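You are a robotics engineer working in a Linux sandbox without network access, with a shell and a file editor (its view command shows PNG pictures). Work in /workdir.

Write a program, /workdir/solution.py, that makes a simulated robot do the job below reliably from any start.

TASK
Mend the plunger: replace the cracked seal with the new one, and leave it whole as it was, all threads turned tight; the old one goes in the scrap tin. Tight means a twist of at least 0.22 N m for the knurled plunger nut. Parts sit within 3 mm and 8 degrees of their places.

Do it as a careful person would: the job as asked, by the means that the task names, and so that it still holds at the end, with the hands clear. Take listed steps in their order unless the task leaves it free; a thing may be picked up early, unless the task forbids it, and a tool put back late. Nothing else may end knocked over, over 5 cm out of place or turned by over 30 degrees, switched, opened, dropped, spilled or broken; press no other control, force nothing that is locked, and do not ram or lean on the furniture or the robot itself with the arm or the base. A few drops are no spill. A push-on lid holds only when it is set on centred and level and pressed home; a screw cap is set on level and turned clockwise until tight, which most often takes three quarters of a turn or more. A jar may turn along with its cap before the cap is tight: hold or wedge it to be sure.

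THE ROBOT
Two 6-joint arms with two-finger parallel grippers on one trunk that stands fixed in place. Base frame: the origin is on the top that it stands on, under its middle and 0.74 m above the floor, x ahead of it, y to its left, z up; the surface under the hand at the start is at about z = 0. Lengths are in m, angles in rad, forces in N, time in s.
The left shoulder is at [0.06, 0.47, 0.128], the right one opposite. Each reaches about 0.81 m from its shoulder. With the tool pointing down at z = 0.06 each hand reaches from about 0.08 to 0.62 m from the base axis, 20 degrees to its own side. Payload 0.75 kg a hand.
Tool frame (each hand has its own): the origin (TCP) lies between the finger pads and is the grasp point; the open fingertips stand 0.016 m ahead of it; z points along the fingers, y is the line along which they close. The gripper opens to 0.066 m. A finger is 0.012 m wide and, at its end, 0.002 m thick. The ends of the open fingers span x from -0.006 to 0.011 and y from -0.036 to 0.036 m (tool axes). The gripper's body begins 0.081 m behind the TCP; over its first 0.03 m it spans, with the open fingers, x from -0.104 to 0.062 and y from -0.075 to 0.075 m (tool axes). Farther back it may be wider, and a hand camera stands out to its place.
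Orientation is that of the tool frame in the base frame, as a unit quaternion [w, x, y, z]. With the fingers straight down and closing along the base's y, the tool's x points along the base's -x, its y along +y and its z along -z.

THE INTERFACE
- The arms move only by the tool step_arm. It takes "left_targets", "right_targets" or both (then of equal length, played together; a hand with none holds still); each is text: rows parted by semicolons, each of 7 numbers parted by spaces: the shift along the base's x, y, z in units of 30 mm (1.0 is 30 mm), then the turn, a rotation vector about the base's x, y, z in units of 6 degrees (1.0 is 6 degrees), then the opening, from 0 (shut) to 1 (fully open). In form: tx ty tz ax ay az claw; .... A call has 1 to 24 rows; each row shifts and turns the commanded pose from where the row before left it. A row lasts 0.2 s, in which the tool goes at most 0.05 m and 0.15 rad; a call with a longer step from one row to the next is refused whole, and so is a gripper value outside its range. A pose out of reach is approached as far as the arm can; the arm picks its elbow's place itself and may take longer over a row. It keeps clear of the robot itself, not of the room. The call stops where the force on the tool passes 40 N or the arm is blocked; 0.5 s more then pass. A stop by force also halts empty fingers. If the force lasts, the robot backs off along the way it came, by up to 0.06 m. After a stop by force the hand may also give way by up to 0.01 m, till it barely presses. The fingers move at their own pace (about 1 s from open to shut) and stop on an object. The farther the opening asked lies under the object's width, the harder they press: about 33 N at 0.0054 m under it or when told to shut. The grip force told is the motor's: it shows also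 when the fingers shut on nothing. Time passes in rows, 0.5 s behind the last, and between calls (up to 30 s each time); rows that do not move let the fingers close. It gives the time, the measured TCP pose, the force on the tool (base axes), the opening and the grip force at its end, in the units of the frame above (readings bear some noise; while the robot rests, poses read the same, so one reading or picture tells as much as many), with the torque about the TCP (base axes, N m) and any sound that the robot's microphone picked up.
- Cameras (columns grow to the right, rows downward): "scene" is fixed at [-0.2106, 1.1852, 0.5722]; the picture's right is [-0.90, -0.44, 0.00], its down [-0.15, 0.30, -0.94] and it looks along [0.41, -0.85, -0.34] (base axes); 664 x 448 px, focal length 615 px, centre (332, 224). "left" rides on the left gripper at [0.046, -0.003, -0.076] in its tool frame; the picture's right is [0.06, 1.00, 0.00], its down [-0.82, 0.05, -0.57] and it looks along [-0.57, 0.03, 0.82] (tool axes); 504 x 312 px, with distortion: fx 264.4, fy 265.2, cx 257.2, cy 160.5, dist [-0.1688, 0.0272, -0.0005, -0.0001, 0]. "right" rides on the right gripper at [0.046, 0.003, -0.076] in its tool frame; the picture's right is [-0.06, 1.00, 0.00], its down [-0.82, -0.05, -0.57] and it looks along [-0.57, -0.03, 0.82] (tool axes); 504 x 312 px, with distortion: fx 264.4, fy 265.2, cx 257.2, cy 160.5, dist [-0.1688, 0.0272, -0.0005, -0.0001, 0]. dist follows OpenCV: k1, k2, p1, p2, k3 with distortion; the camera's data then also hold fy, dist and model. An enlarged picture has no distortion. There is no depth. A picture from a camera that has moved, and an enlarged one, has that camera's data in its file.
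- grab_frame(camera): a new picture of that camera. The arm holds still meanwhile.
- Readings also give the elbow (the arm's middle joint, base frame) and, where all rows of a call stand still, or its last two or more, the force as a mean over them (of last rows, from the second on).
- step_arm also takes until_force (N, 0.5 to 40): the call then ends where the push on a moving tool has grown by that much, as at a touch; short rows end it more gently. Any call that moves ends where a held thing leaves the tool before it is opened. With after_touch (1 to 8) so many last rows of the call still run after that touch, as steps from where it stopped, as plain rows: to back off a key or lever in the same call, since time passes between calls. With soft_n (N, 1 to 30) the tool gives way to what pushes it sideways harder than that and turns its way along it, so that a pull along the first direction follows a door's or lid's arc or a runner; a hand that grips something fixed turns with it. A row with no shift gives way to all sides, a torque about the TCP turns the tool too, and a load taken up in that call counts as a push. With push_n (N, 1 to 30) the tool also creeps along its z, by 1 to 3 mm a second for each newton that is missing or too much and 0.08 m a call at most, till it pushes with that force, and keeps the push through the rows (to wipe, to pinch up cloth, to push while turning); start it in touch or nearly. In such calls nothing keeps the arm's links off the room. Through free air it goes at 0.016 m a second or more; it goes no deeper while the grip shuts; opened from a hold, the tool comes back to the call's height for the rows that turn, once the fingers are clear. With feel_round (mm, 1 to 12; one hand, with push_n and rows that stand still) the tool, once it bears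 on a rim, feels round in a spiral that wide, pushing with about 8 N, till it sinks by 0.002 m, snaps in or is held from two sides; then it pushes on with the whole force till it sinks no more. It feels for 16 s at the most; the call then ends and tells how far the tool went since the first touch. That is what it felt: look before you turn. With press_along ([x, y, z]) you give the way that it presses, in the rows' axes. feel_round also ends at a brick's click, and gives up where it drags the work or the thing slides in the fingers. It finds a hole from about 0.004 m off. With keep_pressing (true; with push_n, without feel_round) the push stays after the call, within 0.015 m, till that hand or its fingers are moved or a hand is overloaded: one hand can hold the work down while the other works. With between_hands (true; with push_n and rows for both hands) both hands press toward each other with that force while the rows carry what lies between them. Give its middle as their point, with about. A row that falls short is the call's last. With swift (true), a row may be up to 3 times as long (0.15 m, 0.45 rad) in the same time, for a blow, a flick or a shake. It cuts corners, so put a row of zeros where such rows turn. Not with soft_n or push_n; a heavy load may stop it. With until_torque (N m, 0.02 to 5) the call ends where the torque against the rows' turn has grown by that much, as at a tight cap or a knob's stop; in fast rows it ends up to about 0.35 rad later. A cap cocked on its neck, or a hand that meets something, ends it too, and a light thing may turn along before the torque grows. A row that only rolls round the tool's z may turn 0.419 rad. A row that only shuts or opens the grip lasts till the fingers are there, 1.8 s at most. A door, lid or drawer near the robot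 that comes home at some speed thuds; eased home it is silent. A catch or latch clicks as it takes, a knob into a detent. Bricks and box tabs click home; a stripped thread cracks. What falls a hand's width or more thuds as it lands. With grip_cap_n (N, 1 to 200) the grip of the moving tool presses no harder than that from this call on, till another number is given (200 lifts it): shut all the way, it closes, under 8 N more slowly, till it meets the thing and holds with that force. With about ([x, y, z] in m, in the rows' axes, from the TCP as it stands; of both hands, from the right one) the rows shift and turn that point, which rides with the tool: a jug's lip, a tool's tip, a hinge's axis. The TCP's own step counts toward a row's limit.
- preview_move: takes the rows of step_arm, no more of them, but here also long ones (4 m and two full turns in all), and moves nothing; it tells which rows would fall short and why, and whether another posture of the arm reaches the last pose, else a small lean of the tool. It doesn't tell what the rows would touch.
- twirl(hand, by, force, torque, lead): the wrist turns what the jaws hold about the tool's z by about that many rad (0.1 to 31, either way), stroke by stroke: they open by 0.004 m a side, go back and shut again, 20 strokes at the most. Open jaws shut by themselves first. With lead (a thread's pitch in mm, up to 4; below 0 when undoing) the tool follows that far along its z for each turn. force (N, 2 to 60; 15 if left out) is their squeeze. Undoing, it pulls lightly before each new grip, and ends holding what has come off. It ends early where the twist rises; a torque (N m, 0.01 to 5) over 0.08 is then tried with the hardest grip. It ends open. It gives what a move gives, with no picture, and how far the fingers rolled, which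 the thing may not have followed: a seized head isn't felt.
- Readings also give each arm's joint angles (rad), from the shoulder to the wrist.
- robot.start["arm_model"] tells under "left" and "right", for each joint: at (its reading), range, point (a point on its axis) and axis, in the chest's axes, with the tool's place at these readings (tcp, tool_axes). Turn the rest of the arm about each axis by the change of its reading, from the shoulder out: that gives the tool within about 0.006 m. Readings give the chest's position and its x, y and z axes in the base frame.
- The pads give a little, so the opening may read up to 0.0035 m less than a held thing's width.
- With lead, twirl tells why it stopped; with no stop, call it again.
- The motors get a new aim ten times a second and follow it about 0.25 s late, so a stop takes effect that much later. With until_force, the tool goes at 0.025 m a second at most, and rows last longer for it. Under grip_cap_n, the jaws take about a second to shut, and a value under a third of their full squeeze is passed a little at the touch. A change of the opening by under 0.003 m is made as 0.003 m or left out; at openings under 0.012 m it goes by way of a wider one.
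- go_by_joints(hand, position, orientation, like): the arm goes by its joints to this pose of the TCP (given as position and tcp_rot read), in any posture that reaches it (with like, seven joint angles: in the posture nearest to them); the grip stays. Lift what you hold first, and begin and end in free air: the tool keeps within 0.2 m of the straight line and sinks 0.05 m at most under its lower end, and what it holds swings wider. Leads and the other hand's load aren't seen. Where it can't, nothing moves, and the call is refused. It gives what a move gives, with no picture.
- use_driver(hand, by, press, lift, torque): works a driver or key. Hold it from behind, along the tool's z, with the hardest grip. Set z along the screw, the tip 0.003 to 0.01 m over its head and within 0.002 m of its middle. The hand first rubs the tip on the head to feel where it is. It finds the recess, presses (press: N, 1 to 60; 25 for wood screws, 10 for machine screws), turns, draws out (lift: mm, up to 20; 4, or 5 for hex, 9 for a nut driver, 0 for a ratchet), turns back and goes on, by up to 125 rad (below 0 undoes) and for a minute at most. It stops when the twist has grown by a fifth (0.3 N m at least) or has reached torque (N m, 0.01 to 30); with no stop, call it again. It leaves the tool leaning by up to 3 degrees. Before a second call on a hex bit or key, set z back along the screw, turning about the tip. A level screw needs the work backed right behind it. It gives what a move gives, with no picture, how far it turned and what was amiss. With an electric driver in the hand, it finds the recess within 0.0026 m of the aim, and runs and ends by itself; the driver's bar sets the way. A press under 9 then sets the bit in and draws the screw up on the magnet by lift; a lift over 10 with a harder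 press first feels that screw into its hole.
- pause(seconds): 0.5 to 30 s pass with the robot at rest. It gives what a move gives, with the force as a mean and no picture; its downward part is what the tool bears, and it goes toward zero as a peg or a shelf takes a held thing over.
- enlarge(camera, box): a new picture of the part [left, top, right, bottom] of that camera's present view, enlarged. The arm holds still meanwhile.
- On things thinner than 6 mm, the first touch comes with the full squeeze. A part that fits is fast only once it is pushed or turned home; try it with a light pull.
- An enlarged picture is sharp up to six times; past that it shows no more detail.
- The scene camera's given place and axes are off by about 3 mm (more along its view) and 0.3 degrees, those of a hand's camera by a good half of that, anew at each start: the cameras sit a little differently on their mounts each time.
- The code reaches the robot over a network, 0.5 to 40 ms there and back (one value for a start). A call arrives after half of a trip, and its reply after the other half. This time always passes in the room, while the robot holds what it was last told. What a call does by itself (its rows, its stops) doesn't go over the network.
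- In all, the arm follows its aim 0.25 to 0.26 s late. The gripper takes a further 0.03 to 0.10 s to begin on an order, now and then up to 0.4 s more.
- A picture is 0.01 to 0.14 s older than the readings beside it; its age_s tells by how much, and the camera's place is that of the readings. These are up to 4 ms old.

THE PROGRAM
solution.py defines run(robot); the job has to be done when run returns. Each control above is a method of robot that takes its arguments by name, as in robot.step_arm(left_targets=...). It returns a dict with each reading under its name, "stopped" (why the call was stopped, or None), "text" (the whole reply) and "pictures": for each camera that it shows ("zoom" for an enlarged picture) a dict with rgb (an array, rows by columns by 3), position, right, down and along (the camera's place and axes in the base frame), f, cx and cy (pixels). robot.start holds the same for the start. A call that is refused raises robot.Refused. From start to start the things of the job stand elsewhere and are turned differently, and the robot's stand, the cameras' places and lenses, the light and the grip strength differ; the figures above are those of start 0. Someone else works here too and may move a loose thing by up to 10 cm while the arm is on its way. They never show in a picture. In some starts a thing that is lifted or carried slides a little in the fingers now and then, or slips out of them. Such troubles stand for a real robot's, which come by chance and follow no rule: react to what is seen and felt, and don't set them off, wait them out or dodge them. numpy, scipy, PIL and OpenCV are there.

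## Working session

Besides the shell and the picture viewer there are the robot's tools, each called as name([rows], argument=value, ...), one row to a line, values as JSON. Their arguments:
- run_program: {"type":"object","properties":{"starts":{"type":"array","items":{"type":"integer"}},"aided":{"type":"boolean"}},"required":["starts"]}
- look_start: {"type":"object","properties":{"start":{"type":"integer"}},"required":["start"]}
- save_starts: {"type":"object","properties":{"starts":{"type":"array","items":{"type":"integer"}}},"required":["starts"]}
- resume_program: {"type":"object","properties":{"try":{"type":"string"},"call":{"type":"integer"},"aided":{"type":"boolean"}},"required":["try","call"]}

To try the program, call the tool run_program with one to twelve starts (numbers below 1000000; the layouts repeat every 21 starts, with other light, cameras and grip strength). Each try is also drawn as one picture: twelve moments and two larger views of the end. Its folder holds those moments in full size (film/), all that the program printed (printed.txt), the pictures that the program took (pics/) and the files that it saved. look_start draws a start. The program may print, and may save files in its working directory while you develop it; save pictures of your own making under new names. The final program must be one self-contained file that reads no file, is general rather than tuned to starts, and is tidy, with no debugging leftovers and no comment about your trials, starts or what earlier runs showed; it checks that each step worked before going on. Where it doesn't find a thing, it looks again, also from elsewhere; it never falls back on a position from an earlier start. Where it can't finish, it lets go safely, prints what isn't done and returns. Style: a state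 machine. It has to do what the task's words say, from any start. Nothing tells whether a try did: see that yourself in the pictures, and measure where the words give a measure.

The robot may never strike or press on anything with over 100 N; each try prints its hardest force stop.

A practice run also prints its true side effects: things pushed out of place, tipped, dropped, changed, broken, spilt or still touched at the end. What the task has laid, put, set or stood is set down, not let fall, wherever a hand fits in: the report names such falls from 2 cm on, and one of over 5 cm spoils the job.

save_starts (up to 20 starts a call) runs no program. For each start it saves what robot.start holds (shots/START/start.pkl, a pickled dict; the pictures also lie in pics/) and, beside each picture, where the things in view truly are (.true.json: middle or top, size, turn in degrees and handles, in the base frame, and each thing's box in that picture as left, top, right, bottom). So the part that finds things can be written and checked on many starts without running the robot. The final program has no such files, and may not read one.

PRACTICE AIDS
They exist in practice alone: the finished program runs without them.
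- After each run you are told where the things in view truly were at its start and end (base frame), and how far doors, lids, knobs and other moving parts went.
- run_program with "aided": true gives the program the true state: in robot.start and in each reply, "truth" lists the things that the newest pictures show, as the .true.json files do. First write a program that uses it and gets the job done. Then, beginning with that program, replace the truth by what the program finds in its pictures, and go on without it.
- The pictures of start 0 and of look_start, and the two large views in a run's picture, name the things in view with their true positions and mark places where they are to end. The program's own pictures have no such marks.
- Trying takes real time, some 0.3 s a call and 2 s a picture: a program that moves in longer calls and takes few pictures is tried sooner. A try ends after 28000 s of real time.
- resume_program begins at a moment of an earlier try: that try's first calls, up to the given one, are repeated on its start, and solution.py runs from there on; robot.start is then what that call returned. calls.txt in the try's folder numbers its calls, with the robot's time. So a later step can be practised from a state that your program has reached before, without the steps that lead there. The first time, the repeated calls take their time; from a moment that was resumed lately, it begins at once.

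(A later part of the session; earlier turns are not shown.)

```bash
cd /workdir; ls; ls dev; wc -l dev/*.py; cat build.sh; cat dev/geo.py dev/vis.py
```

```text
build.sh
dev
pics
runs
shots
solution.py
start0
arm.py
dv.py
ed.py
exp1.py
exp2.py
exp3.py
exp4.py
exp5.py
exp6.py
exp7.py
exp8.py
exp9.py
find.py
geo.py
h.py
hand.py
job.py
v1
vis.py
x.py
   184 dev/arm.py
    44 dev/dv.py
     4 dev/ed.py
    48 dev/exp1.py
    26 dev/exp2.py
    18 dev/exp3.py
    19 dev/exp4.py
    42 dev/exp5.py
    34 dev/exp6.py
    25 dev/exp7.py
    27 dev/exp8.py
    33 dev/exp9.py
   157 dev/find.py
    71 dev/geo.py
   138 dev/h.py
   150 dev/hand.py
   750 dev/job.py
   278 dev/vis.py
    50 dev/x.py
  2098 total
#!/bin/bash
cd /workdir/dev
if [ "$1" = final ]; then cat geo.py vis.py find.py arm.py hand.py job.py > ../solution.py
else cat geo.py vis.py find.py arm.py hand.py job.py h.py $1 > ../solution.py; fi
python3 -c "import runpy; runpy.run_path('/workdir/solution.py')" && wc -l ../solution.py
import itertools

import cv2
import numpy as np
from scipy.ndimage import maximum_filter1d
from scipy.spatial.transform import Rotation

MM = 0.001
DEG = np.pi / 180
UP = np.array([0.0, 0.0, 1.0])
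FLIP = np.diag([-1.0, 1.0, -1.0])


# ---------------------------------------------------------------- frames

def rot(vector):
    return cv2.Rodrigues(np.asarray(vector, float))[0]


def rotvec(matrix):
    return Rotation.from_matrix(matrix).as_rotvec()


def frame(position=(0, 0, 0), rotation=np.eye(3)):
    pose = np.eye(4)
    pose[:3, :3] = rotation
    pose[:3, 3] = position
    return pose


def inv(pose):
    return frame(-pose[:3, :3].T @ pose[:3, 3], pose[:3, :3].T)


def apply(pose, points):
    return np.asarray(points, float) @ pose[:3, :3].T + pose[:3, 3]


def unit(vector):
    vector = np.asarray(vector, float)
    return vector / (np.linalg.norm(vector, axis=-1, keepdims=True) + 1e-12)


def swing(start, end):
    """The shortest rotation that takes one direction to another."""
    axis = np.cross(unit(start), unit(end))
    return rot(unit(axis) * np.arctan2(np.linalg.norm(axis), unit(start) @ unit(end)))


def apart(first, second):
    """The distance and the angle between two poses."""
    return np.linalg.norm((first - second)[:3, 3]), np.linalg.norm(rotvec(first[:3, :3] @ second[:3, :3].T))


def wrap(angle):
    return (angle + np.pi) % (2 * np.pi) - np.pi


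def turned(yaw, tilt=0.0):
    """A rotation that tips the z axis back by tilt, as seen by one who faces along yaw."""
    return rot(UP * yaw) @ rot([0, -tilt, 0])


def tilt_of(rotation, yaw):
    x, _, z = rotation[:3, 2] @ turned(yaw)
    return float(np.arctan2(-x, z))


def attitude(yaw=0.0, lean=0.0):
    """The tool's rotation with the camera facing along yaw, and the fingers down or leaning that way."""
    return turned(yaw, lean) @ FLIP
# ---------------------------------------------------------------- shapes

class Shape:
    """Edges and solids of a thing in its own frame (given in mm; z up from its foot).

    A mirrored shape looks the same upside down; on its side it lies at the tilt given as lying.
    """

    def __init__(self, rings=(), circles=(), sides=(), lines=(), mirrored=False, lying=90 * DEG):
        self.rings = np.array(rings, float).reshape(-1, 4) * MM
        self.circles = np.array(circles, float).reshape(-1, 2) * MM
        self.sides = np.array(sides, float).reshape(-1, 3) * MM
        self.lines = np.array(lines, float).reshape(-1, 2, 3) * MM
        self.mirrored, self.lying = mirrored, lying

    def plus(self, other, height):
        both = Shape()
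        both.rings = np.vstack([self.rings, other.rings + [0, 0, height, height]])
        both.circles = np.vstack([self.circles, other.circles + [0, height]])
        both.sides = np.vstack([self.sides, other.sides + [0, height, height]])
        both.lines = np.vstack([self.lines, other.lines + [0, 0, height]])
        return both

    def radius(self):
        return float(self.circles[:, 0].max())

    def height(self):
        return float(self.circles[:, 1].max())

    def hull(self):
        turns = np.linspace(0, 2 * np.pi, 12, endpoint=False)
        return np.vstack([np.c_[radius * 1.02 * np.cos(turns), radius * 1.02 * np.sin(turns), np.full(12, z)]
                          for radius, z in self.circles])

    def spot(self, pose):
        """The point of the ground under the middle of the shape when it lies at this pose."""
        return np.r_[apply(pose, UP * self.height() / 2)[:2], apply(pose, self.hull())[:, 2].min()]

    def resting(self, spot, rotation):
        return frame(spot - self.spot(frame(rotation=rotation)), rotation)

    def inverted(self, pose):
        return pose @ frame(UP * self.height(), FLIP)

    def attitudes(self):
        """The rotations in which the shape can come to rest, as far as they look different."""
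        yaws = np.arange(0, 180 if self.mirrored else 360, 15) * DEG
        return [np.eye(3)] + [FLIP] * (not self.mirrored) + [turned(yaw, self.lying) for yaw in yaws]

    def edges(self, eye):
        """Points on the edges, their tangents and the number of the edge that each lies on."""
        points, tangents = [], []
        for radius, z in self.circles:
            a = np.linspace(0, 2 * np.pi, int(16 + radius * 2000), endpoint=False)
            points.append(np.c_[radius * np.cos(a), radius * np.sin(a), np.full(len(a), z)])
            tangents.append(np.c_[-np.sin(a), np.cos(a), 0 * a])
        lines = list(self.lines)
        reach, bearing = np.hypot(eye[0], eye[1]), np.arctan2(eye[1], eye[0])
        for radius, low, high in self.sides:
            if reach > radius * 1.15:
                for a in bearing + np.array([-1, 1]) * np.arccos(radius / reach):
                    x, y = radius * np.cos(a), radius * np.sin(a)
                    lines.append(np.array([[x, y, low], [x, y, high]]))
        for start, end in lines:
            count = int(np.clip(np.linalg.norm(end - start) / 0.0025, 3, 40))
            points.append(start + np.outer((np.arange(count) + 0.5) / count, end - start))
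            tangents.append(np.tile(unit(end - start), (count, 1)))
        numbers = np.repeat(np.arange(len(points)), [len(p) for p in points])
        return np.vstack(points), np.vstack(tangents), numbers

    def hides(self, points, eye, grow=-0.4 * MM):
        """Which points lie behind the solids (rings: inner and outer radius, foot, top)."""
        ray = eye - points
        rise = np.where(np.abs(ray[:, 2]) < 1e-9, 1e-9, ray[:, 2])
        a = (ray[:, :2] ** 2).sum(1) + 1e-12
        b = (ray[:, :2] * points[:, :2]).sum(1)
        c = (points[:, :2] ** 2).sum(1)
        hidden = np.zeros(len(points), bool)
        for inner, outer, low, high in self.rings:
            ends = np.stack([low - grow - points[:, 2], high + grow - points[:, 2]]) / rise
            t0, t1 = np.maximum(ends.min(0), 0), np.minimum(ends.max(0), 1)
            nearest = np.clip(-b / a, t0, np.maximum(t0, t1))
            least, first, last = (a * t * t + 2 * b * t + c for t in (nearest, t0, t1))
            hidden |= ((t1 > t0) & (least < (outer + grow) ** 2)
                       & (np.maximum(first, last) > max(inner - grow, 0) ** 2 * (inner > 0)))
        return hidden


def square(half, z, gap):
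    ends = half - gap
    return ([[(-ends, s, z), (ends, s, z)] for s in (-half, half)]
            + [[(s, -ends, z), (s, ends, z)] for s in (-half, half)])


LABEL = ([[(-44, y, 15.6), (44, y, 15.6)] for y in (-45.2, -59.5)]
         + [[(x, -47, 15.6), (x, -58, 15.6)] for x in (-45.1, 45.1)])
STAND = Shape(rings=[(0, 23, 16, 34), (0, 16, 34, 48), (0, 21.5, 48.5, 55.5), (0, 7.7, 56, 128.3)],
              circles=[(21.7, 55.6), (21.7, 48.3), (6.7, 129), (23.1, 16)],
              sides=[(23.1, 17, 32), (7.8, 58, 108), (7.95, 113, 127)], lines=square(69.4, 13.6, 6) + LABEL)
SEAL = Shape(rings=[(8.3, 25, 0, 4), (22, 25.2, 3, 14)],
             circles=[(25.5, 15.3), (22.4, 14), (20.5, 4), (8.3, 4), (8.3, 1.2), (25.5, 3.4), (22, 0)])
SPACER = Shape(rings=[(8.3, 19.5, 0.4, 25.6)], sides=[(20, 2, 24)], mirrored=True,
               circles=[(20, 25.2), (20, 0.6), (9.1, 26), (9.1, 0), (8.3, 24.8), (8.3, 1.2)])
FOLLOWER = Shape(rings=[(8.3, 19.7, 0, 10), (8.3, 13.7, 10, 24.6)], sides=[(14, 12, 24), (20, 1, 9)],
                 circles=[(20, 9.7), (20, 0.3), (14, 24.5), (8.3, 25), (8.3, 1)], lying=112 * DEG)
NUT = Shape(rings=[(8.3, 16.4, 0.4, 15.6)], sides=[(16.8, 2, 14)], mirrored=True,
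            circles=[(16.8, 15.5), (16.8, 0.4), (9.3, 16), (9.3, 0), (8.3, 14.6), (8.3, 1.4)])
TIN = Shape(lines=square(64, 34.5, 14))


def finger_edges(gap):
    lines = []
    for side in (-1, 1):
        y = side * gap / 2 / MM
        lines += [[(8.2, y, 15.5), (-0.6, y, 15.5)], [(-1.5, y, 14), (-7.1, y, -16.5)],
                  [(9, y + side * 3, 14), (13, y + side * 13, -8.5)]]
    return Shape(lines=lines)


def finger_hull(gap, side):
    corners = np.array([(9, 0, 15.5), (-1.5, 0, 15.5), (9, 2.5, 15.5), (-1.5, 2.5, 15.5),
                        (-14, 0, -55), (18, 0, -55), (-14, 60, -55), (18, 32, -41), (18, 60, -55)]) * MM
    return (corners + [0, gap / 2, 0]) * [1, side, 1]


# ---------------------------------------------------------------- pictures

class View:
    """One picture with its lens, and a mask of the pixels that show the room."""

    def __init__(self, picture):
        self.rgb = np.asarray(picture["rgb"])
        self.height, self.width = self.rgb.shape[:2]
        self.focal = np.array([picture["f"], picture.get("fy", picture["f"])], float)
        self.centre = np.array([picture["cx"], picture["cy"]], float) - 0.5
        self.dist = np.array(picture.get("dist", np.zeros(5)), float)
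        across, along = unit(picture["right"]), unit(picture["along"])
        down = unit(np.cross(along, across))
        self.pose = frame(picture["position"], np.stack([np.cross(down, along), down, along], 1))
        self.smooth = cv2.GaussianBlur(self.rgb.astype(np.float32), (0, 0), 0.8)
        mix = np.array([[1 / 3, 1 / 3, 1 / 3], [1, -1, 0], [0.5, 0.5, -1]], np.float32)
        self.tones = (np.sqrt(self.smooth + 6) * 20) @ mix.T
        self.hues = np.log((self.smooth[..., [0, 2]] + 4) / (self.smooth[..., [1]] + 4))
        self.free = np.ones((self.height, self.width), np.uint8)
        self.eye = self.pose

    def pixels(self, points):
        """Pixels of points in the camera's frame."""
        depth = np.maximum(points[..., 2], 1e-3)
        x, y = points[..., 0] / depth, points[..., 1] / depth
        k1, k2, p1, p2, k3 = self.dist
        rr = np.minimum(x * x + y * y, 4.0)
        radial = 1 + rr * (k1 + rr * (k2 + rr * k3))
        bent = np.stack([x * radial + 2 * p1 * x * y + p2 * (rr + 2 * x * x),
                         y * radial + 2 * p2 * x * y + p1 * (rr + 2 * y * y)], -1)
        return bent * self.focal + self.centre

    def sample(self, image, pixels):
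        pixels = np.clip(pixels, -1e4, 1e4).astype(np.float32)
        flat = pixels if pixels.ndim == 3 else pixels[None]
        found = cv2.remap(image, flat, None, cv2.INTER_LINEAR, borderMode=cv2.BORDER_REPLICATE)
        return found if pixels.ndim == 3 else found[0]

    def shows(self, pixels, margin=2):
        u, v = np.moveaxis(np.rint(np.clip(pixels, -1e4, 1e4)).astype(int), -1, 0)
        inside = (u >= margin) & (u < self.width - margin) & (v >= margin) & (v < self.height - margin)
        return inside & (self.free[np.clip(v, 0, self.height - 1), np.clip(u, 0, self.width - 1)] > 0)

    def cover(self, corners, margin):
        """Masks the convex body with these corners (camera's frame)."""
        steps = np.linspace(0, 1, 6)[:, None, None, None]
        points = (corners[:, None] * steps + corners[None] * (1 - steps)).reshape(-1, 3)
        hull = cv2.convexHull(np.clip(self.pixels(points), -3000, 3000).astype(np.int32))
        cv2.fillConvexPoly(self.free, hull, 0)
        cv2.polylines(self.free, [hull], True, 0, int(2 * margin + 1))


class Fit:
    """A shape's pose in the camera's frame, fitted to the picture's edges.

    The pose given is the prior; spread holds its standard deviations: shifts along and
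    turns about the shape's own axes, the turns being taken about the pivot.
    """

    def __init__(self, view, shape, pose, spread, reach, pivot=(0, 0, 0), screens=()):
        self.view, self.shape, self.screens = view, shape, screens
        self.prior, self.pivot = pose, np.asarray(pivot, float)
        self.spread = np.asarray(spread, float)
        self.change = np.zeros(6)
        fine = 1.5 + 0.002 * view.focal[0]
        for width in np.geomspace(max(reach, fine), fine, 5):
            self.step(width)
        self.pose = self.moved(self.change)

    def moved(self, change):
        turn = rot(change[3:])
        return self.prior @ frame(change[:3] + self.pivot - turn @ self.pivot, turn)

    def step(self, width):
        view, pose = self.view, self.moved(self.change)
        points, pixels, normals, numbers = outline(view, self.shape, pose, self.screens)
        self.count, self.support, self.doubt = len(points), 0.0, self.spread
        if len(points) < 8:
            return
        offsets, strength = edge_peaks(view, pixels, normals, width * 1.6)
        rows, start = np.arange(len(points)), self.change.copy()

        def across(change):
            return ((view.pixels(apply(self.moved(change), points)) - pixels) * normals).sum(1)

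        slopes = np.stack([across(start + e * 1e-5) for e in np.eye(6)], 1) / 1e-5 * self.spread
        for sigma in width * np.array([0.8, 0.6, 0.45, 0.35]):
            gaps = offsets - (slopes @ ((self.change - start) / self.spread))[:, None]
            likely = strength * np.exp(-0.5 * (gaps / sigma) ** 2)
            best = likely.argmax(1)
            weight = likely[rows, best] / (likely.sum(1) + 0.15) / (2.5 * sigma) ** 2
            normal = (slopes.T * weight) @ slopes + np.eye(6)
            pull = slopes.T @ (weight * gaps[rows, best]) - self.change / self.spread
            self.change = self.change + np.linalg.solve(normal, pull) * self.spread
        self.found = (np.abs(gaps[rows, best]) < 2 * sigma) & (strength[rows, best] > 0.15)
        self.support = float(self.found.mean())
        self.doubt = np.sqrt(np.diag(np.linalg.inv(normal))) * self.spread
        self.marks = pixels, normals, gaps[rows, best], numbers


def outline(view, shape, pose, screens=()):
    """The visible edge points of a shape at a pose, with their pixels and normals."""
    eye = inv(pose)[:3, 3]
    points, tangents, numbers = shape.edges(eye)
    placed = apply(pose, points)
    pixels = view.pixels(placed)
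    keep = view.shows(pixels) & (placed[:, 2] > 0.01) & ~shape.hides(points, eye)
    for screen, screen_pose in screens:
        back = inv(screen_pose)
        keep &= ~screen.hides(apply(back, placed), back[:3, 3], 1.0 * MM)
    ahead = unit(view.pixels(apply(pose, points[keep] + tangents[keep] * 1e-4)) - pixels[keep])
    return points[keep], pixels[keep], ahead[:, ::-1] * [1, -1], numbers[keep]


def edge_peaks(view, pixels, normals, reach):
    """Along each normal: where the colour changes most (to a part of a pixel) and how much (0 to 1)."""
    steps = np.arange(-int(reach) - 3, int(reach) + 4.0)
    grid = pixels[:, None] + steps[None, :, None] * normals[:, None]
    aside = (normals[:, ::-1] * [1, -1])[:, None] * 1.5
    profile = sum(view.sample(view.tones, grid + k * aside) for k in (-1, 0, 1)) / 3
    change = np.linalg.norm(profile[:, 2:] - profile[:, :-2], axis=2)
    before, here, after = change[:, :-2], change[:, 1:-1], change[:, 2:]
    peak = (here >= before) & (here > after) & view.shows(grid[:, 2:-2], 1)
    nudge = np.clip(0.5 * (before - after) / np.minimum(before - 2 * here + after, -1e-6), -0.5, 0.5)
    return steps[2:-2] + nudge, peak * here ** 2 / (here ** 2 + 14.0 ** 2)


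def slide(view, shape, pose, reach, screens=()):
    """Shifts a pose so that its edges lie best on the picture's, within reach (columns, rows)."""
    points, pixels, normals, _ = outline(view, shape, pose, screens)
    if len(pixels) < 8:
        return 0.0, pose
    spans = [np.arange(-int(far / 1.5), int(far / 1.5) + 1) * 1.5 for far in reach]
    shifts = np.stack(np.meshgrid(*spans), -1).reshape(-1, 2)
    some = slice(None, None, 1 + len(pixels) // 250)
    spots, normals = pixels[None, some] + shifts[:, None], normals[some]
    change = np.linalg.norm(view.sample(view.tones, spots + 1.5 * normals)
                            - view.sample(view.tones, spots - 1.5 * normals), axis=2)
    scores = (change ** 2 / (change ** 2 + 20.0 ** 2) * view.shows(spots)).mean(1)
    depth = np.median(apply(pose, points)[:, 2])
    return scores.max(), frame(np.r_[shifts[scores.argmax()] / view.focal * depth, 0]) @ pose


def best_fit(view, shape, poses, spread, reach, pivot=(0, 0, 0), screens=()):
    """The best fit that starts from the first pose as it is, or from any slid by up to reach (angles)."""
    fits = [Fit(view, shape, poses[0], spread, 0.015 * view.focal[0], pivot, screens)]
    if fits[0].support < 0.85 or fits[0].count < 60:
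        slid = [slide(view, shape, pose, np.asarray(reach) * view.focal, screens) for pose in poses]
        slid.sort(key=lambda found: -found[0])
        fits += [Fit(view, shape, pose, spread, wide * view.focal[0], pivot, screens)
                 for _, pose in slid[:3] for wide in (0.012, 0.028)]
    most = max(fit.count for fit in fits)
    return max(fits, key=lambda fit: fit.support * (fit.count > 0.6 * most))
```

```bash
cd /workdir; cat dev/find.py dev/arm.py
```

```text
# ---------------------------------------------------------------- finding things on the table

HUES = {"grey": (0.0, 0.04), "table": (-0.09, -0.24), "wood": (0.25, -0.41),
        "orange": (0.47, -0.58), "red": (0.68, -0.22), "brass": (0.25, -0.95)}
TOP = np.array([[0.04, -0.40], [0.60, 0.72]])


def hue_names(hues):
    """The nearest named colour for each pair log(red / green), log(blue / green)."""
    gaps = ((hues[..., None, :] - np.array(list(HUES.values()), np.float32)) ** 2).sum(-1)
    return np.array(list(HUES))[gaps.argmin(-1)]


class Plan:
    """A picture laid flat on the level plane at height z."""

    def __init__(self, view, z, area, step):
        x, y = np.meshgrid(*(np.arange(low, high, step) for low, high in np.transpose(area)), indexing="ij")
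        self.view, self.points = view, np.stack([x, y, np.full(x.shape, z)], -1)
        local = apply(inv(view.eye), self.points)
        self.pixels = view.pixels(local)
        distance = np.linalg.norm(local, axis=-1)
        self.seen = view.shows(self.pixels) & (local[..., 2] > 0.5 * distance) & (view.eye[2, 3] - z > 0.2 * distance)

    def colours(self):
        return hue_names(self.view.sample(self.view.hues, self.pixels))

    def brightness(self):
        return self.view.sample(self.view.smooth, self.pixels).mean(-1)

    def grain(self):
        """The edges' directions as complex numbers of twice their angle, up to 1 long."""
        tones = self.view.sample(self.view.tones, self.pixels)
        slope = cv2.Sobel(tones, -1, 0, 1) / 4 + 1j * cv2.Sobel(tones, -1, 1, 0) / 4
        inside = cv2.erode(self.seen.astype(np.uint8), np.ones((3, 3)))
        return (slope ** 2).sum(-1) / ((np.abs(slope) ** 2).sum(-1) + 12.0 ** 2) * inside


def correlate(image, kernel):
    return cv2.filter2D(image.astype(np.float32), -1, kernel.astype(np.float32), borderType=cv2.BORDER_CONSTANT)


def disc(radius, step):
    """A square of offsets round a middle, as complex numbers."""
    span = np.arange(-int(radius / step), int(radius / step) + 1) * step
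    return span[:, None] + 1j * span[None]


def find_square(view, colour, half, z):
    """How well (0 to 1) a square of this colour shows in the picture, and its pose."""
    step = 3 * MM
    plan = Plan(view, z, TOP, step)
    colours, brightness = plan.colours(), plan.brightness()
    alike, table = colours == colour, plan.seen & (colours == "table")
    if colour == "grey" and table.any():
        alike &= brightness < 1.6 * np.median(brightness[table])
    votes, best = np.where(alike, 1.0, -1.0) * plan.seen, (0.0, np.eye(4))
    for yaw in np.arange(0, 90, 4) * DEG:
        offsets = disc(1.5 * (half + 0.02), step) * np.exp(-1j * yaw)
        out = np.maximum(np.abs(offsets.real), np.abs(offsets.imag)) - half
        inner, outer = (out < 0) & (out > -0.03), (out > 0) & (out < 0.02)
        scores = correlate(votes + 0.6 * plan.seen, inner / inner.sum() - 0.7 * outer / outer.sum()) / 1.88
        at = np.unravel_index(scores.argmax(), scores.shape)
        if scores[at] > best[0]:
            best = float(scores[at]), frame(plan.points[at] * [1, 1, 0], rot(UP * yaw))
    return best


def find_shape(view, shape, rotations, spot, reach):
    """For each rotation: how well the shape's edges show at rest within reach of a spot, and its pose there."""
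    step, half, level, eye = 1.25 * MM, 44, spot[2] + 0.012, view.eye[:3, 3]
    span = (int(reach / step) + half) * step
    plan = Plan(view, level, [spot[:2] - span, spot[:2] + span + step / 2], step)
    grain = plan.grain()
    grain = cv2.GaussianBlur(np.dstack([grain.real, grain.imag]).astype(np.float32), (0, 0), 0.7)
    if np.abs(grain).max() < 0.25:
        return []

    def cast(points):
        flat = eye + (points - eye) * ((level - eye[2]) / (points[:, 2] - eye[2]))[:, None] - spot
        return (flat[:, 0] + 1j * flat[:, 1]) / step

    found = []
    for rotation in rotations:
        pose = shape.resting(spot, rotation)
        own_eye = apply(inv(pose), eye)
        points, tangents, _ = shape.edges(own_eye)
        keep = ~shape.hides(points, own_eye)
        cells = cast(apply(pose, points[keep]))
        across = np.exp(2j * np.angle(1j * (cast(apply(pose, (points + tangents * 1e-4)[keep])) - cells)))
        at = np.clip(np.rint([cells.real, cells.imag]).astype(int) + half, 0, 2 * half)
        kernel = np.zeros((2 * half + 1, 2 * half + 1, 2), np.float32)
        np.add.at(kernel, tuple(at), np.c_[across.real, across.imag] / len(cells))
        scores = cv2.matchTemplate(grain, kernel, cv2.TM_CCORR)
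        row, column = np.unravel_index(scores.argmax(), scores.shape)
        shift = (plan.points[row + half, column + half] - spot) * [1, 1, 0]
        found.append((float(scores[row, column]), frame(shift) @ pose))
    return sorted(found, key=lambda match: -match[0])


def fit_shape(view, shape, spot):
    """The best fit of a shape that lies near a spot, whichever way up."""
    matches = [match for more in (0, -7 * MM, 7 * MM)
               for match in find_shape(view, shape, shape.attitudes(), spot + UP * more, 0.012)]
    matches.sort(key=lambda match: -match[0])
    flat = [match for match in matches if abs(match[1][2, 2]) > 0.9]
    fits = [Fit(view, shape, inv(view.eye) @ pose, [4 * MM] * 3 + [0.1, 0.1, 1e-5], 0.018 * view.focal[0],
                UP * shape.height() / 2) for _, pose in matches[:4] + flat[:4]]
    return max(fits, key=lambda fit: fit.count * (fit.support - 0.55), default=None)


class Table:
    """Where the table has been seen to be bare."""

    STEP = 4 * MM

    def __init__(self):
        self.bare = None

    def note(self, view):
        plan = Plan(view, 0.0, TOP, self.STEP)
        if self.bare is None:
            self.bare, self.points = np.zeros(plan.seen.shape, bool), plan.points
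        self.bare[plan.seen] = (plan.colours() == "table")[plan.seen]

    def room(self, taken):
        """Each place's distance from the nearest thing; taken lists more of them (middle, radius)."""
        bare = cv2.medianBlur(self.bare.astype(np.uint8), 3)
        room = cv2.distanceTransform(np.pad(bare, 1), cv2.DIST_L2, 5)[1:-1, 1:-1] * self.STEP
        for middle, radius in taken:
            room = np.minimum(room, np.linalg.norm(self.points[..., :2] - middle[:2], axis=-1) - radius)
        return room


class Clutter:
    """The known things on the table, as upright blocks with rounded corners."""

    def __init__(self):
        self.blocks = []

    def add(self, pose, top, radius, half=(0, 0)):
        self.blocks.append((inv(pose)[:2], top, radius, np.array(half)))

    def heights(self, points, margin):
        """How high the things stand within a margin of each point."""
        heights = np.zeros(points.shape[:-1])
        for back, top, radius, half in self.blocks:
            out = np.maximum(np.abs(points @ back[:, :3].T + back[:, 3]) - half, 0)
            heights = np.maximum(heights, top * (np.hypot(out[..., 0], out[..., 1]) < radius + margin))
        return heights

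    def depths(self, poses, points, margin, floor=0.0):
        """For each pose, how far it would have to rise for these points to clear everything."""
        placed = np.array([apply(pose, points) for pose in poses])
        return (np.maximum(self.heights(placed, margin), floor) - placed[..., 2]).max(-1)


# ---------------------------------------------------------------- one arm

class Setback(Exception):
    """A step did not work: the job takes stock and tries again."""


class Arm:
    """Moves one arm by its readings, and leads each joint across the dead band of its friction."""

    JOINTS = [0, 1, 3, 4, 5, 6]
    SLACK = np.array([0.8, 1.5, 1.5, 1.5, 1.5, 4.0]) * 0.001
    LEAST_ELBOW, LEAST_WRIST = 0.62, 0.35

    def __init__(self, robot, name):
        self.robot, self.name = robot, name
        start, model = robot.start, robot.start["arm_model"][name]
        chest = frame(start["chest position"], np.array(start["chest axes"]).T)
        self.home = np.array(model["at"])[self.JOINTS]
        self.limits = np.array(model["range"])[self.JOINTS]
        self.limits[[2, 4], 0] = self.LEAST_ELBOW, self.LEAST_WRIST
        self.axes = unit(np.array(model["axis"])[self.JOINTS] @ chest[:3, :3].T)
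        self.points = apply(chest, np.array(model["point"])[self.JOINTS])
        tool = Rotation.from_matrix(np.array(model["tool_axes"]).T).as_matrix()
        self.home_pose = chest @ frame(model["tcp"], tool)
        self.note(start)
        self.trim = np.zeros(6)
        self.aim = self.q + self.sag(self.q)
        self.opening = 1.0

    def note(self, reply):
        self.reply = reply
        self.q = np.array(reply[self.name + "_joint angles"])[self.JOINTS]
        self.pose = frame(reply[self.name + "_position"], self.forward(self.q)[0][:3, :3])
        self.gap = reply[self.name + "_finger_gap"]

    def forward(self, q):
        """The tool's pose and the Jacobian at these joint angles."""
        pose, axes, points = np.eye(4), [], []
        for axis, point, change in zip(self.axes, self.points, q - self.home):
            axes.append(pose[:3, :3] @ axis)
            points.append(apply(pose, point))
            turn = rot(axis * change)
            pose = pose @ frame(point - turn @ point, turn)
        pose = pose @ self.home_pose
        return pose, np.hstack([np.cross(axes, pose[:3, 3] - np.array(points)), axes]).T

    def solve(self, pose, q):
        """The joint angles near q for a pose; at the end of the arm's reach the tool leans."""
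        weights, (low, high) = np.array([1, 1, 1, 0.03, 0.03, 0.03]), self.limits.T
        for _ in range(30):
            now, jacobian = self.forward(q)
            miss = np.r_[pose[:3, 3] - now[:3, 3], rotvec(pose[:3, :3] @ now[:3, :3].T)] * weights
            step = np.linalg.lstsq(jacobian * weights[:, None], miss, rcond=1e-4)[0]
            stuck = ((q <= low) & (step < 0)) | ((q >= high) & (step > 0))
            if stuck.any():
                step = np.linalg.lstsq(jacobian * weights[:, None] * ~stuck, miss, rcond=1e-4)[0]
            q = np.clip(q + step / max(1, np.abs(step).max() / 0.3), low, high)
            if np.abs(step).max() < 1e-5:
                break
        return q

    def reach(self, position):
        return float(np.linalg.norm(np.asarray(position)[:2] - self.points[0, :2]))

    def bearing(self, position):
        way = np.asarray(position)[:2] - self.points[0, :2]
        return float(np.arctan2(way[1], way[0]))

    def joints(self, pose):
        """The joint angles for a pose in the arm's usual posture."""
        bearing, sense = self.bearing(pose[:3, 3]), self.axes[0, 2]
        roll = wrap(bearing - np.arctan2(-pose[0, 1], pose[1, 1]))
        return self.solve(pose, np.array([sense * bearing, 0.4, 1.3, 0, 1.3, sense * roll]))

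    def manages(self, pose):
        if self.reach(pose[:3, 3]) > 0.7:
            return False
        q = self.joints(pose)
        distance, angle = apart(self.forward(q)[0], pose)
        return distance < MM and angle < DEG and q[4] > self.LEAST_WRIST + 0.2 and abs(q[5]) < 2.75

    def sag(self, q):
        """How far the aim lies from a joint that friction does not hold either way."""
        return np.array([0, -51 * self.reach(self.forward(q)[0][:3, 3]), -8, 0, 0, 0]) * 0.001 + self.trim

    def band(self):
        """Half the dead band of each joint; the shoulder's grows with the reach."""
        return np.array([2.2, 38 * self.reach(self.pose[:3, 3]), 6, 4, 4.5, 3]) * 0.001

    def lead(self):
        return self.aim - self.q - self.sag(self.q)

    def send(self, aims, turn_most=0.145, **options):
        """Plays joint aims as rows."""
        rows, before = [], self.forward(self.aim)[0]
        for aim in aims:
            after = self.forward(aim)[0]
            shift, turn = after[:3, 3] - before[:3, 3], rotvec(after[:3, :3] @ before[:3, :3].T)
            count = int(max(np.linalg.norm(shift) / 0.048, np.linalg.norm(turn) / turn_most)) + 1
            row = np.r_[shift / 0.03 / count, turn / (6 * DEG) / count, self.opening]
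            rows += [" ".join(f"{value:.5f}" for value in row)] * count
            before = after
        for first in range(0, len(rows), 24):
            text = ";".join(rows[first:first + 24])
            self.note(self.robot.step_arm(**{self.name + "_targets": text}, **options))
            if self.reply["stopped"]:
                break
        self.aim = self.q.copy() if self.reply["stopped"] else np.array(aims[-1])
        if self.reply["stopped"] and "until_torque" not in options:
            raise Setback(self.reply["stopped"])
        return self.reply

    def jump(self, position):
        """Goes through free air to a place, fingers down; after that the aim is known exactly."""
        like = self.robot.start[self.name + "_joint angles"]
        self.note(self.robot.go_by_joints(hand=self.name, position=[float(value) for value in position],
                                          orientation=[0, 0, 1, 0], like=like))
        self.aim, self.trim = self.solve(frame(position, attitude()), self.q), np.zeros(6)

    def follow(self, path, free=True):
        """Drives the joints along a path. In free air, a lag beyond the dead band trims the aims."""
        band = self.band()
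        resting, aims = self.q, []
        lead = np.clip(self.lead(), -band, band)
        for q in path:
            driven = np.abs(q - resting) > self.SLACK
            lead = np.where(driven, np.sign(q - resting) * band, lead)
            resting = np.where(driven, q, resting)
            aims.append(resting + lead + self.sag(q))
        was = self.q
        self.send(aims)
        if free:
            if np.linalg.norm((self.forward(resting)[0] - self.pose)[:3, 3]) > 0.03:
                raise Setback("the arm did not get where it was sent")
            lag = self.lead()
            excess = np.where(np.abs(self.q - was) > 0.01, lag - lead, lag - np.clip(lag, -band, band))
            self.trim = np.clip(self.trim + excess, -0.06, 0.06)

    def move(self, *goals, pace=0.035, free=True):
        """Goes straight from pose to pose, as the arm reads them, by pace m a row."""
        start, path = self.pose, [self.q]
        origin = self.forward(self.q)[0][:3, 3] - start[:3, 3]
        for goal in goals:
            shift, turn = goal[:3, 3] - start[:3, 3], rotvec(goal[:3, :3] @ start[:3, :3].T)
            count = int(max(np.linalg.norm(shift) / pace, np.linalg.norm(turn) / 0.12)) + 1
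            for part in np.arange(1, count + 1) / count:
                pose = frame(origin + start[:3, 3] + shift * part, rot(turn * part) @ start[:3, :3])
                path.append(self.solve(pose, path[-1]))
            start = goal
        self.follow(path[1:], free)

    def roll(self, angle, step=0.4, **options):
        """Turns only the wrist's last joint, to this angle."""
        turn = angle - self.aim[5]
        count = int(abs(turn) / step) + 1
        aims = [self.aim + np.eye(6)[5] * turn * part for part in np.arange(1, count + 1) / count]
        return self.send(aims, 0.41, **options)

    def miss(self, goal):
        return np.r_[goal[:3, 3] - self.pose[:3, 3], rotvec(goal[:3, :3] @ self.pose[:3, :3].T)]

    def settle(self, goal, across, height=1.2 * MM):
        """Trims the pose, mostly with the light joints, till it is that near the goal or will come no nearer."""
        trim = self.trim
        for _ in range(7):
            miss = self.miss(goal)
            level = np.linalg.norm(miss[3:]) < 1.0 * DEG
            if np.hypot(*miss[:2]) < across and abs(miss[2]) < height and level:
                return
            if np.linalg.norm(miss[:3]) > 6 * MM or not level:
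                self.move(goal)
            else:
                ease = np.array([2, 10 if abs(miss[2]) > 0.8 * height else 0, 0, 10, 10, 10]) * 0.001
                scale = np.array([0.3 * MM, 0.3 * MM, 0.6 * MM, DEG, DEG, DEG])
                slopes = self.forward(self.q)[1] * ease / scale[:, None]
                step = np.linalg.solve(slopes.T @ slopes + np.eye(6), slopes.T @ (miss / scale))
                self.follow([self.q + ease * step])
            self.trim = np.clip(self.trim, trim - 0.01, trim + 0.01)

    def grip(self, gap):
        self.opening = float(np.clip(gap / 0.066, 0, 1))
        self.send([self.aim])
```

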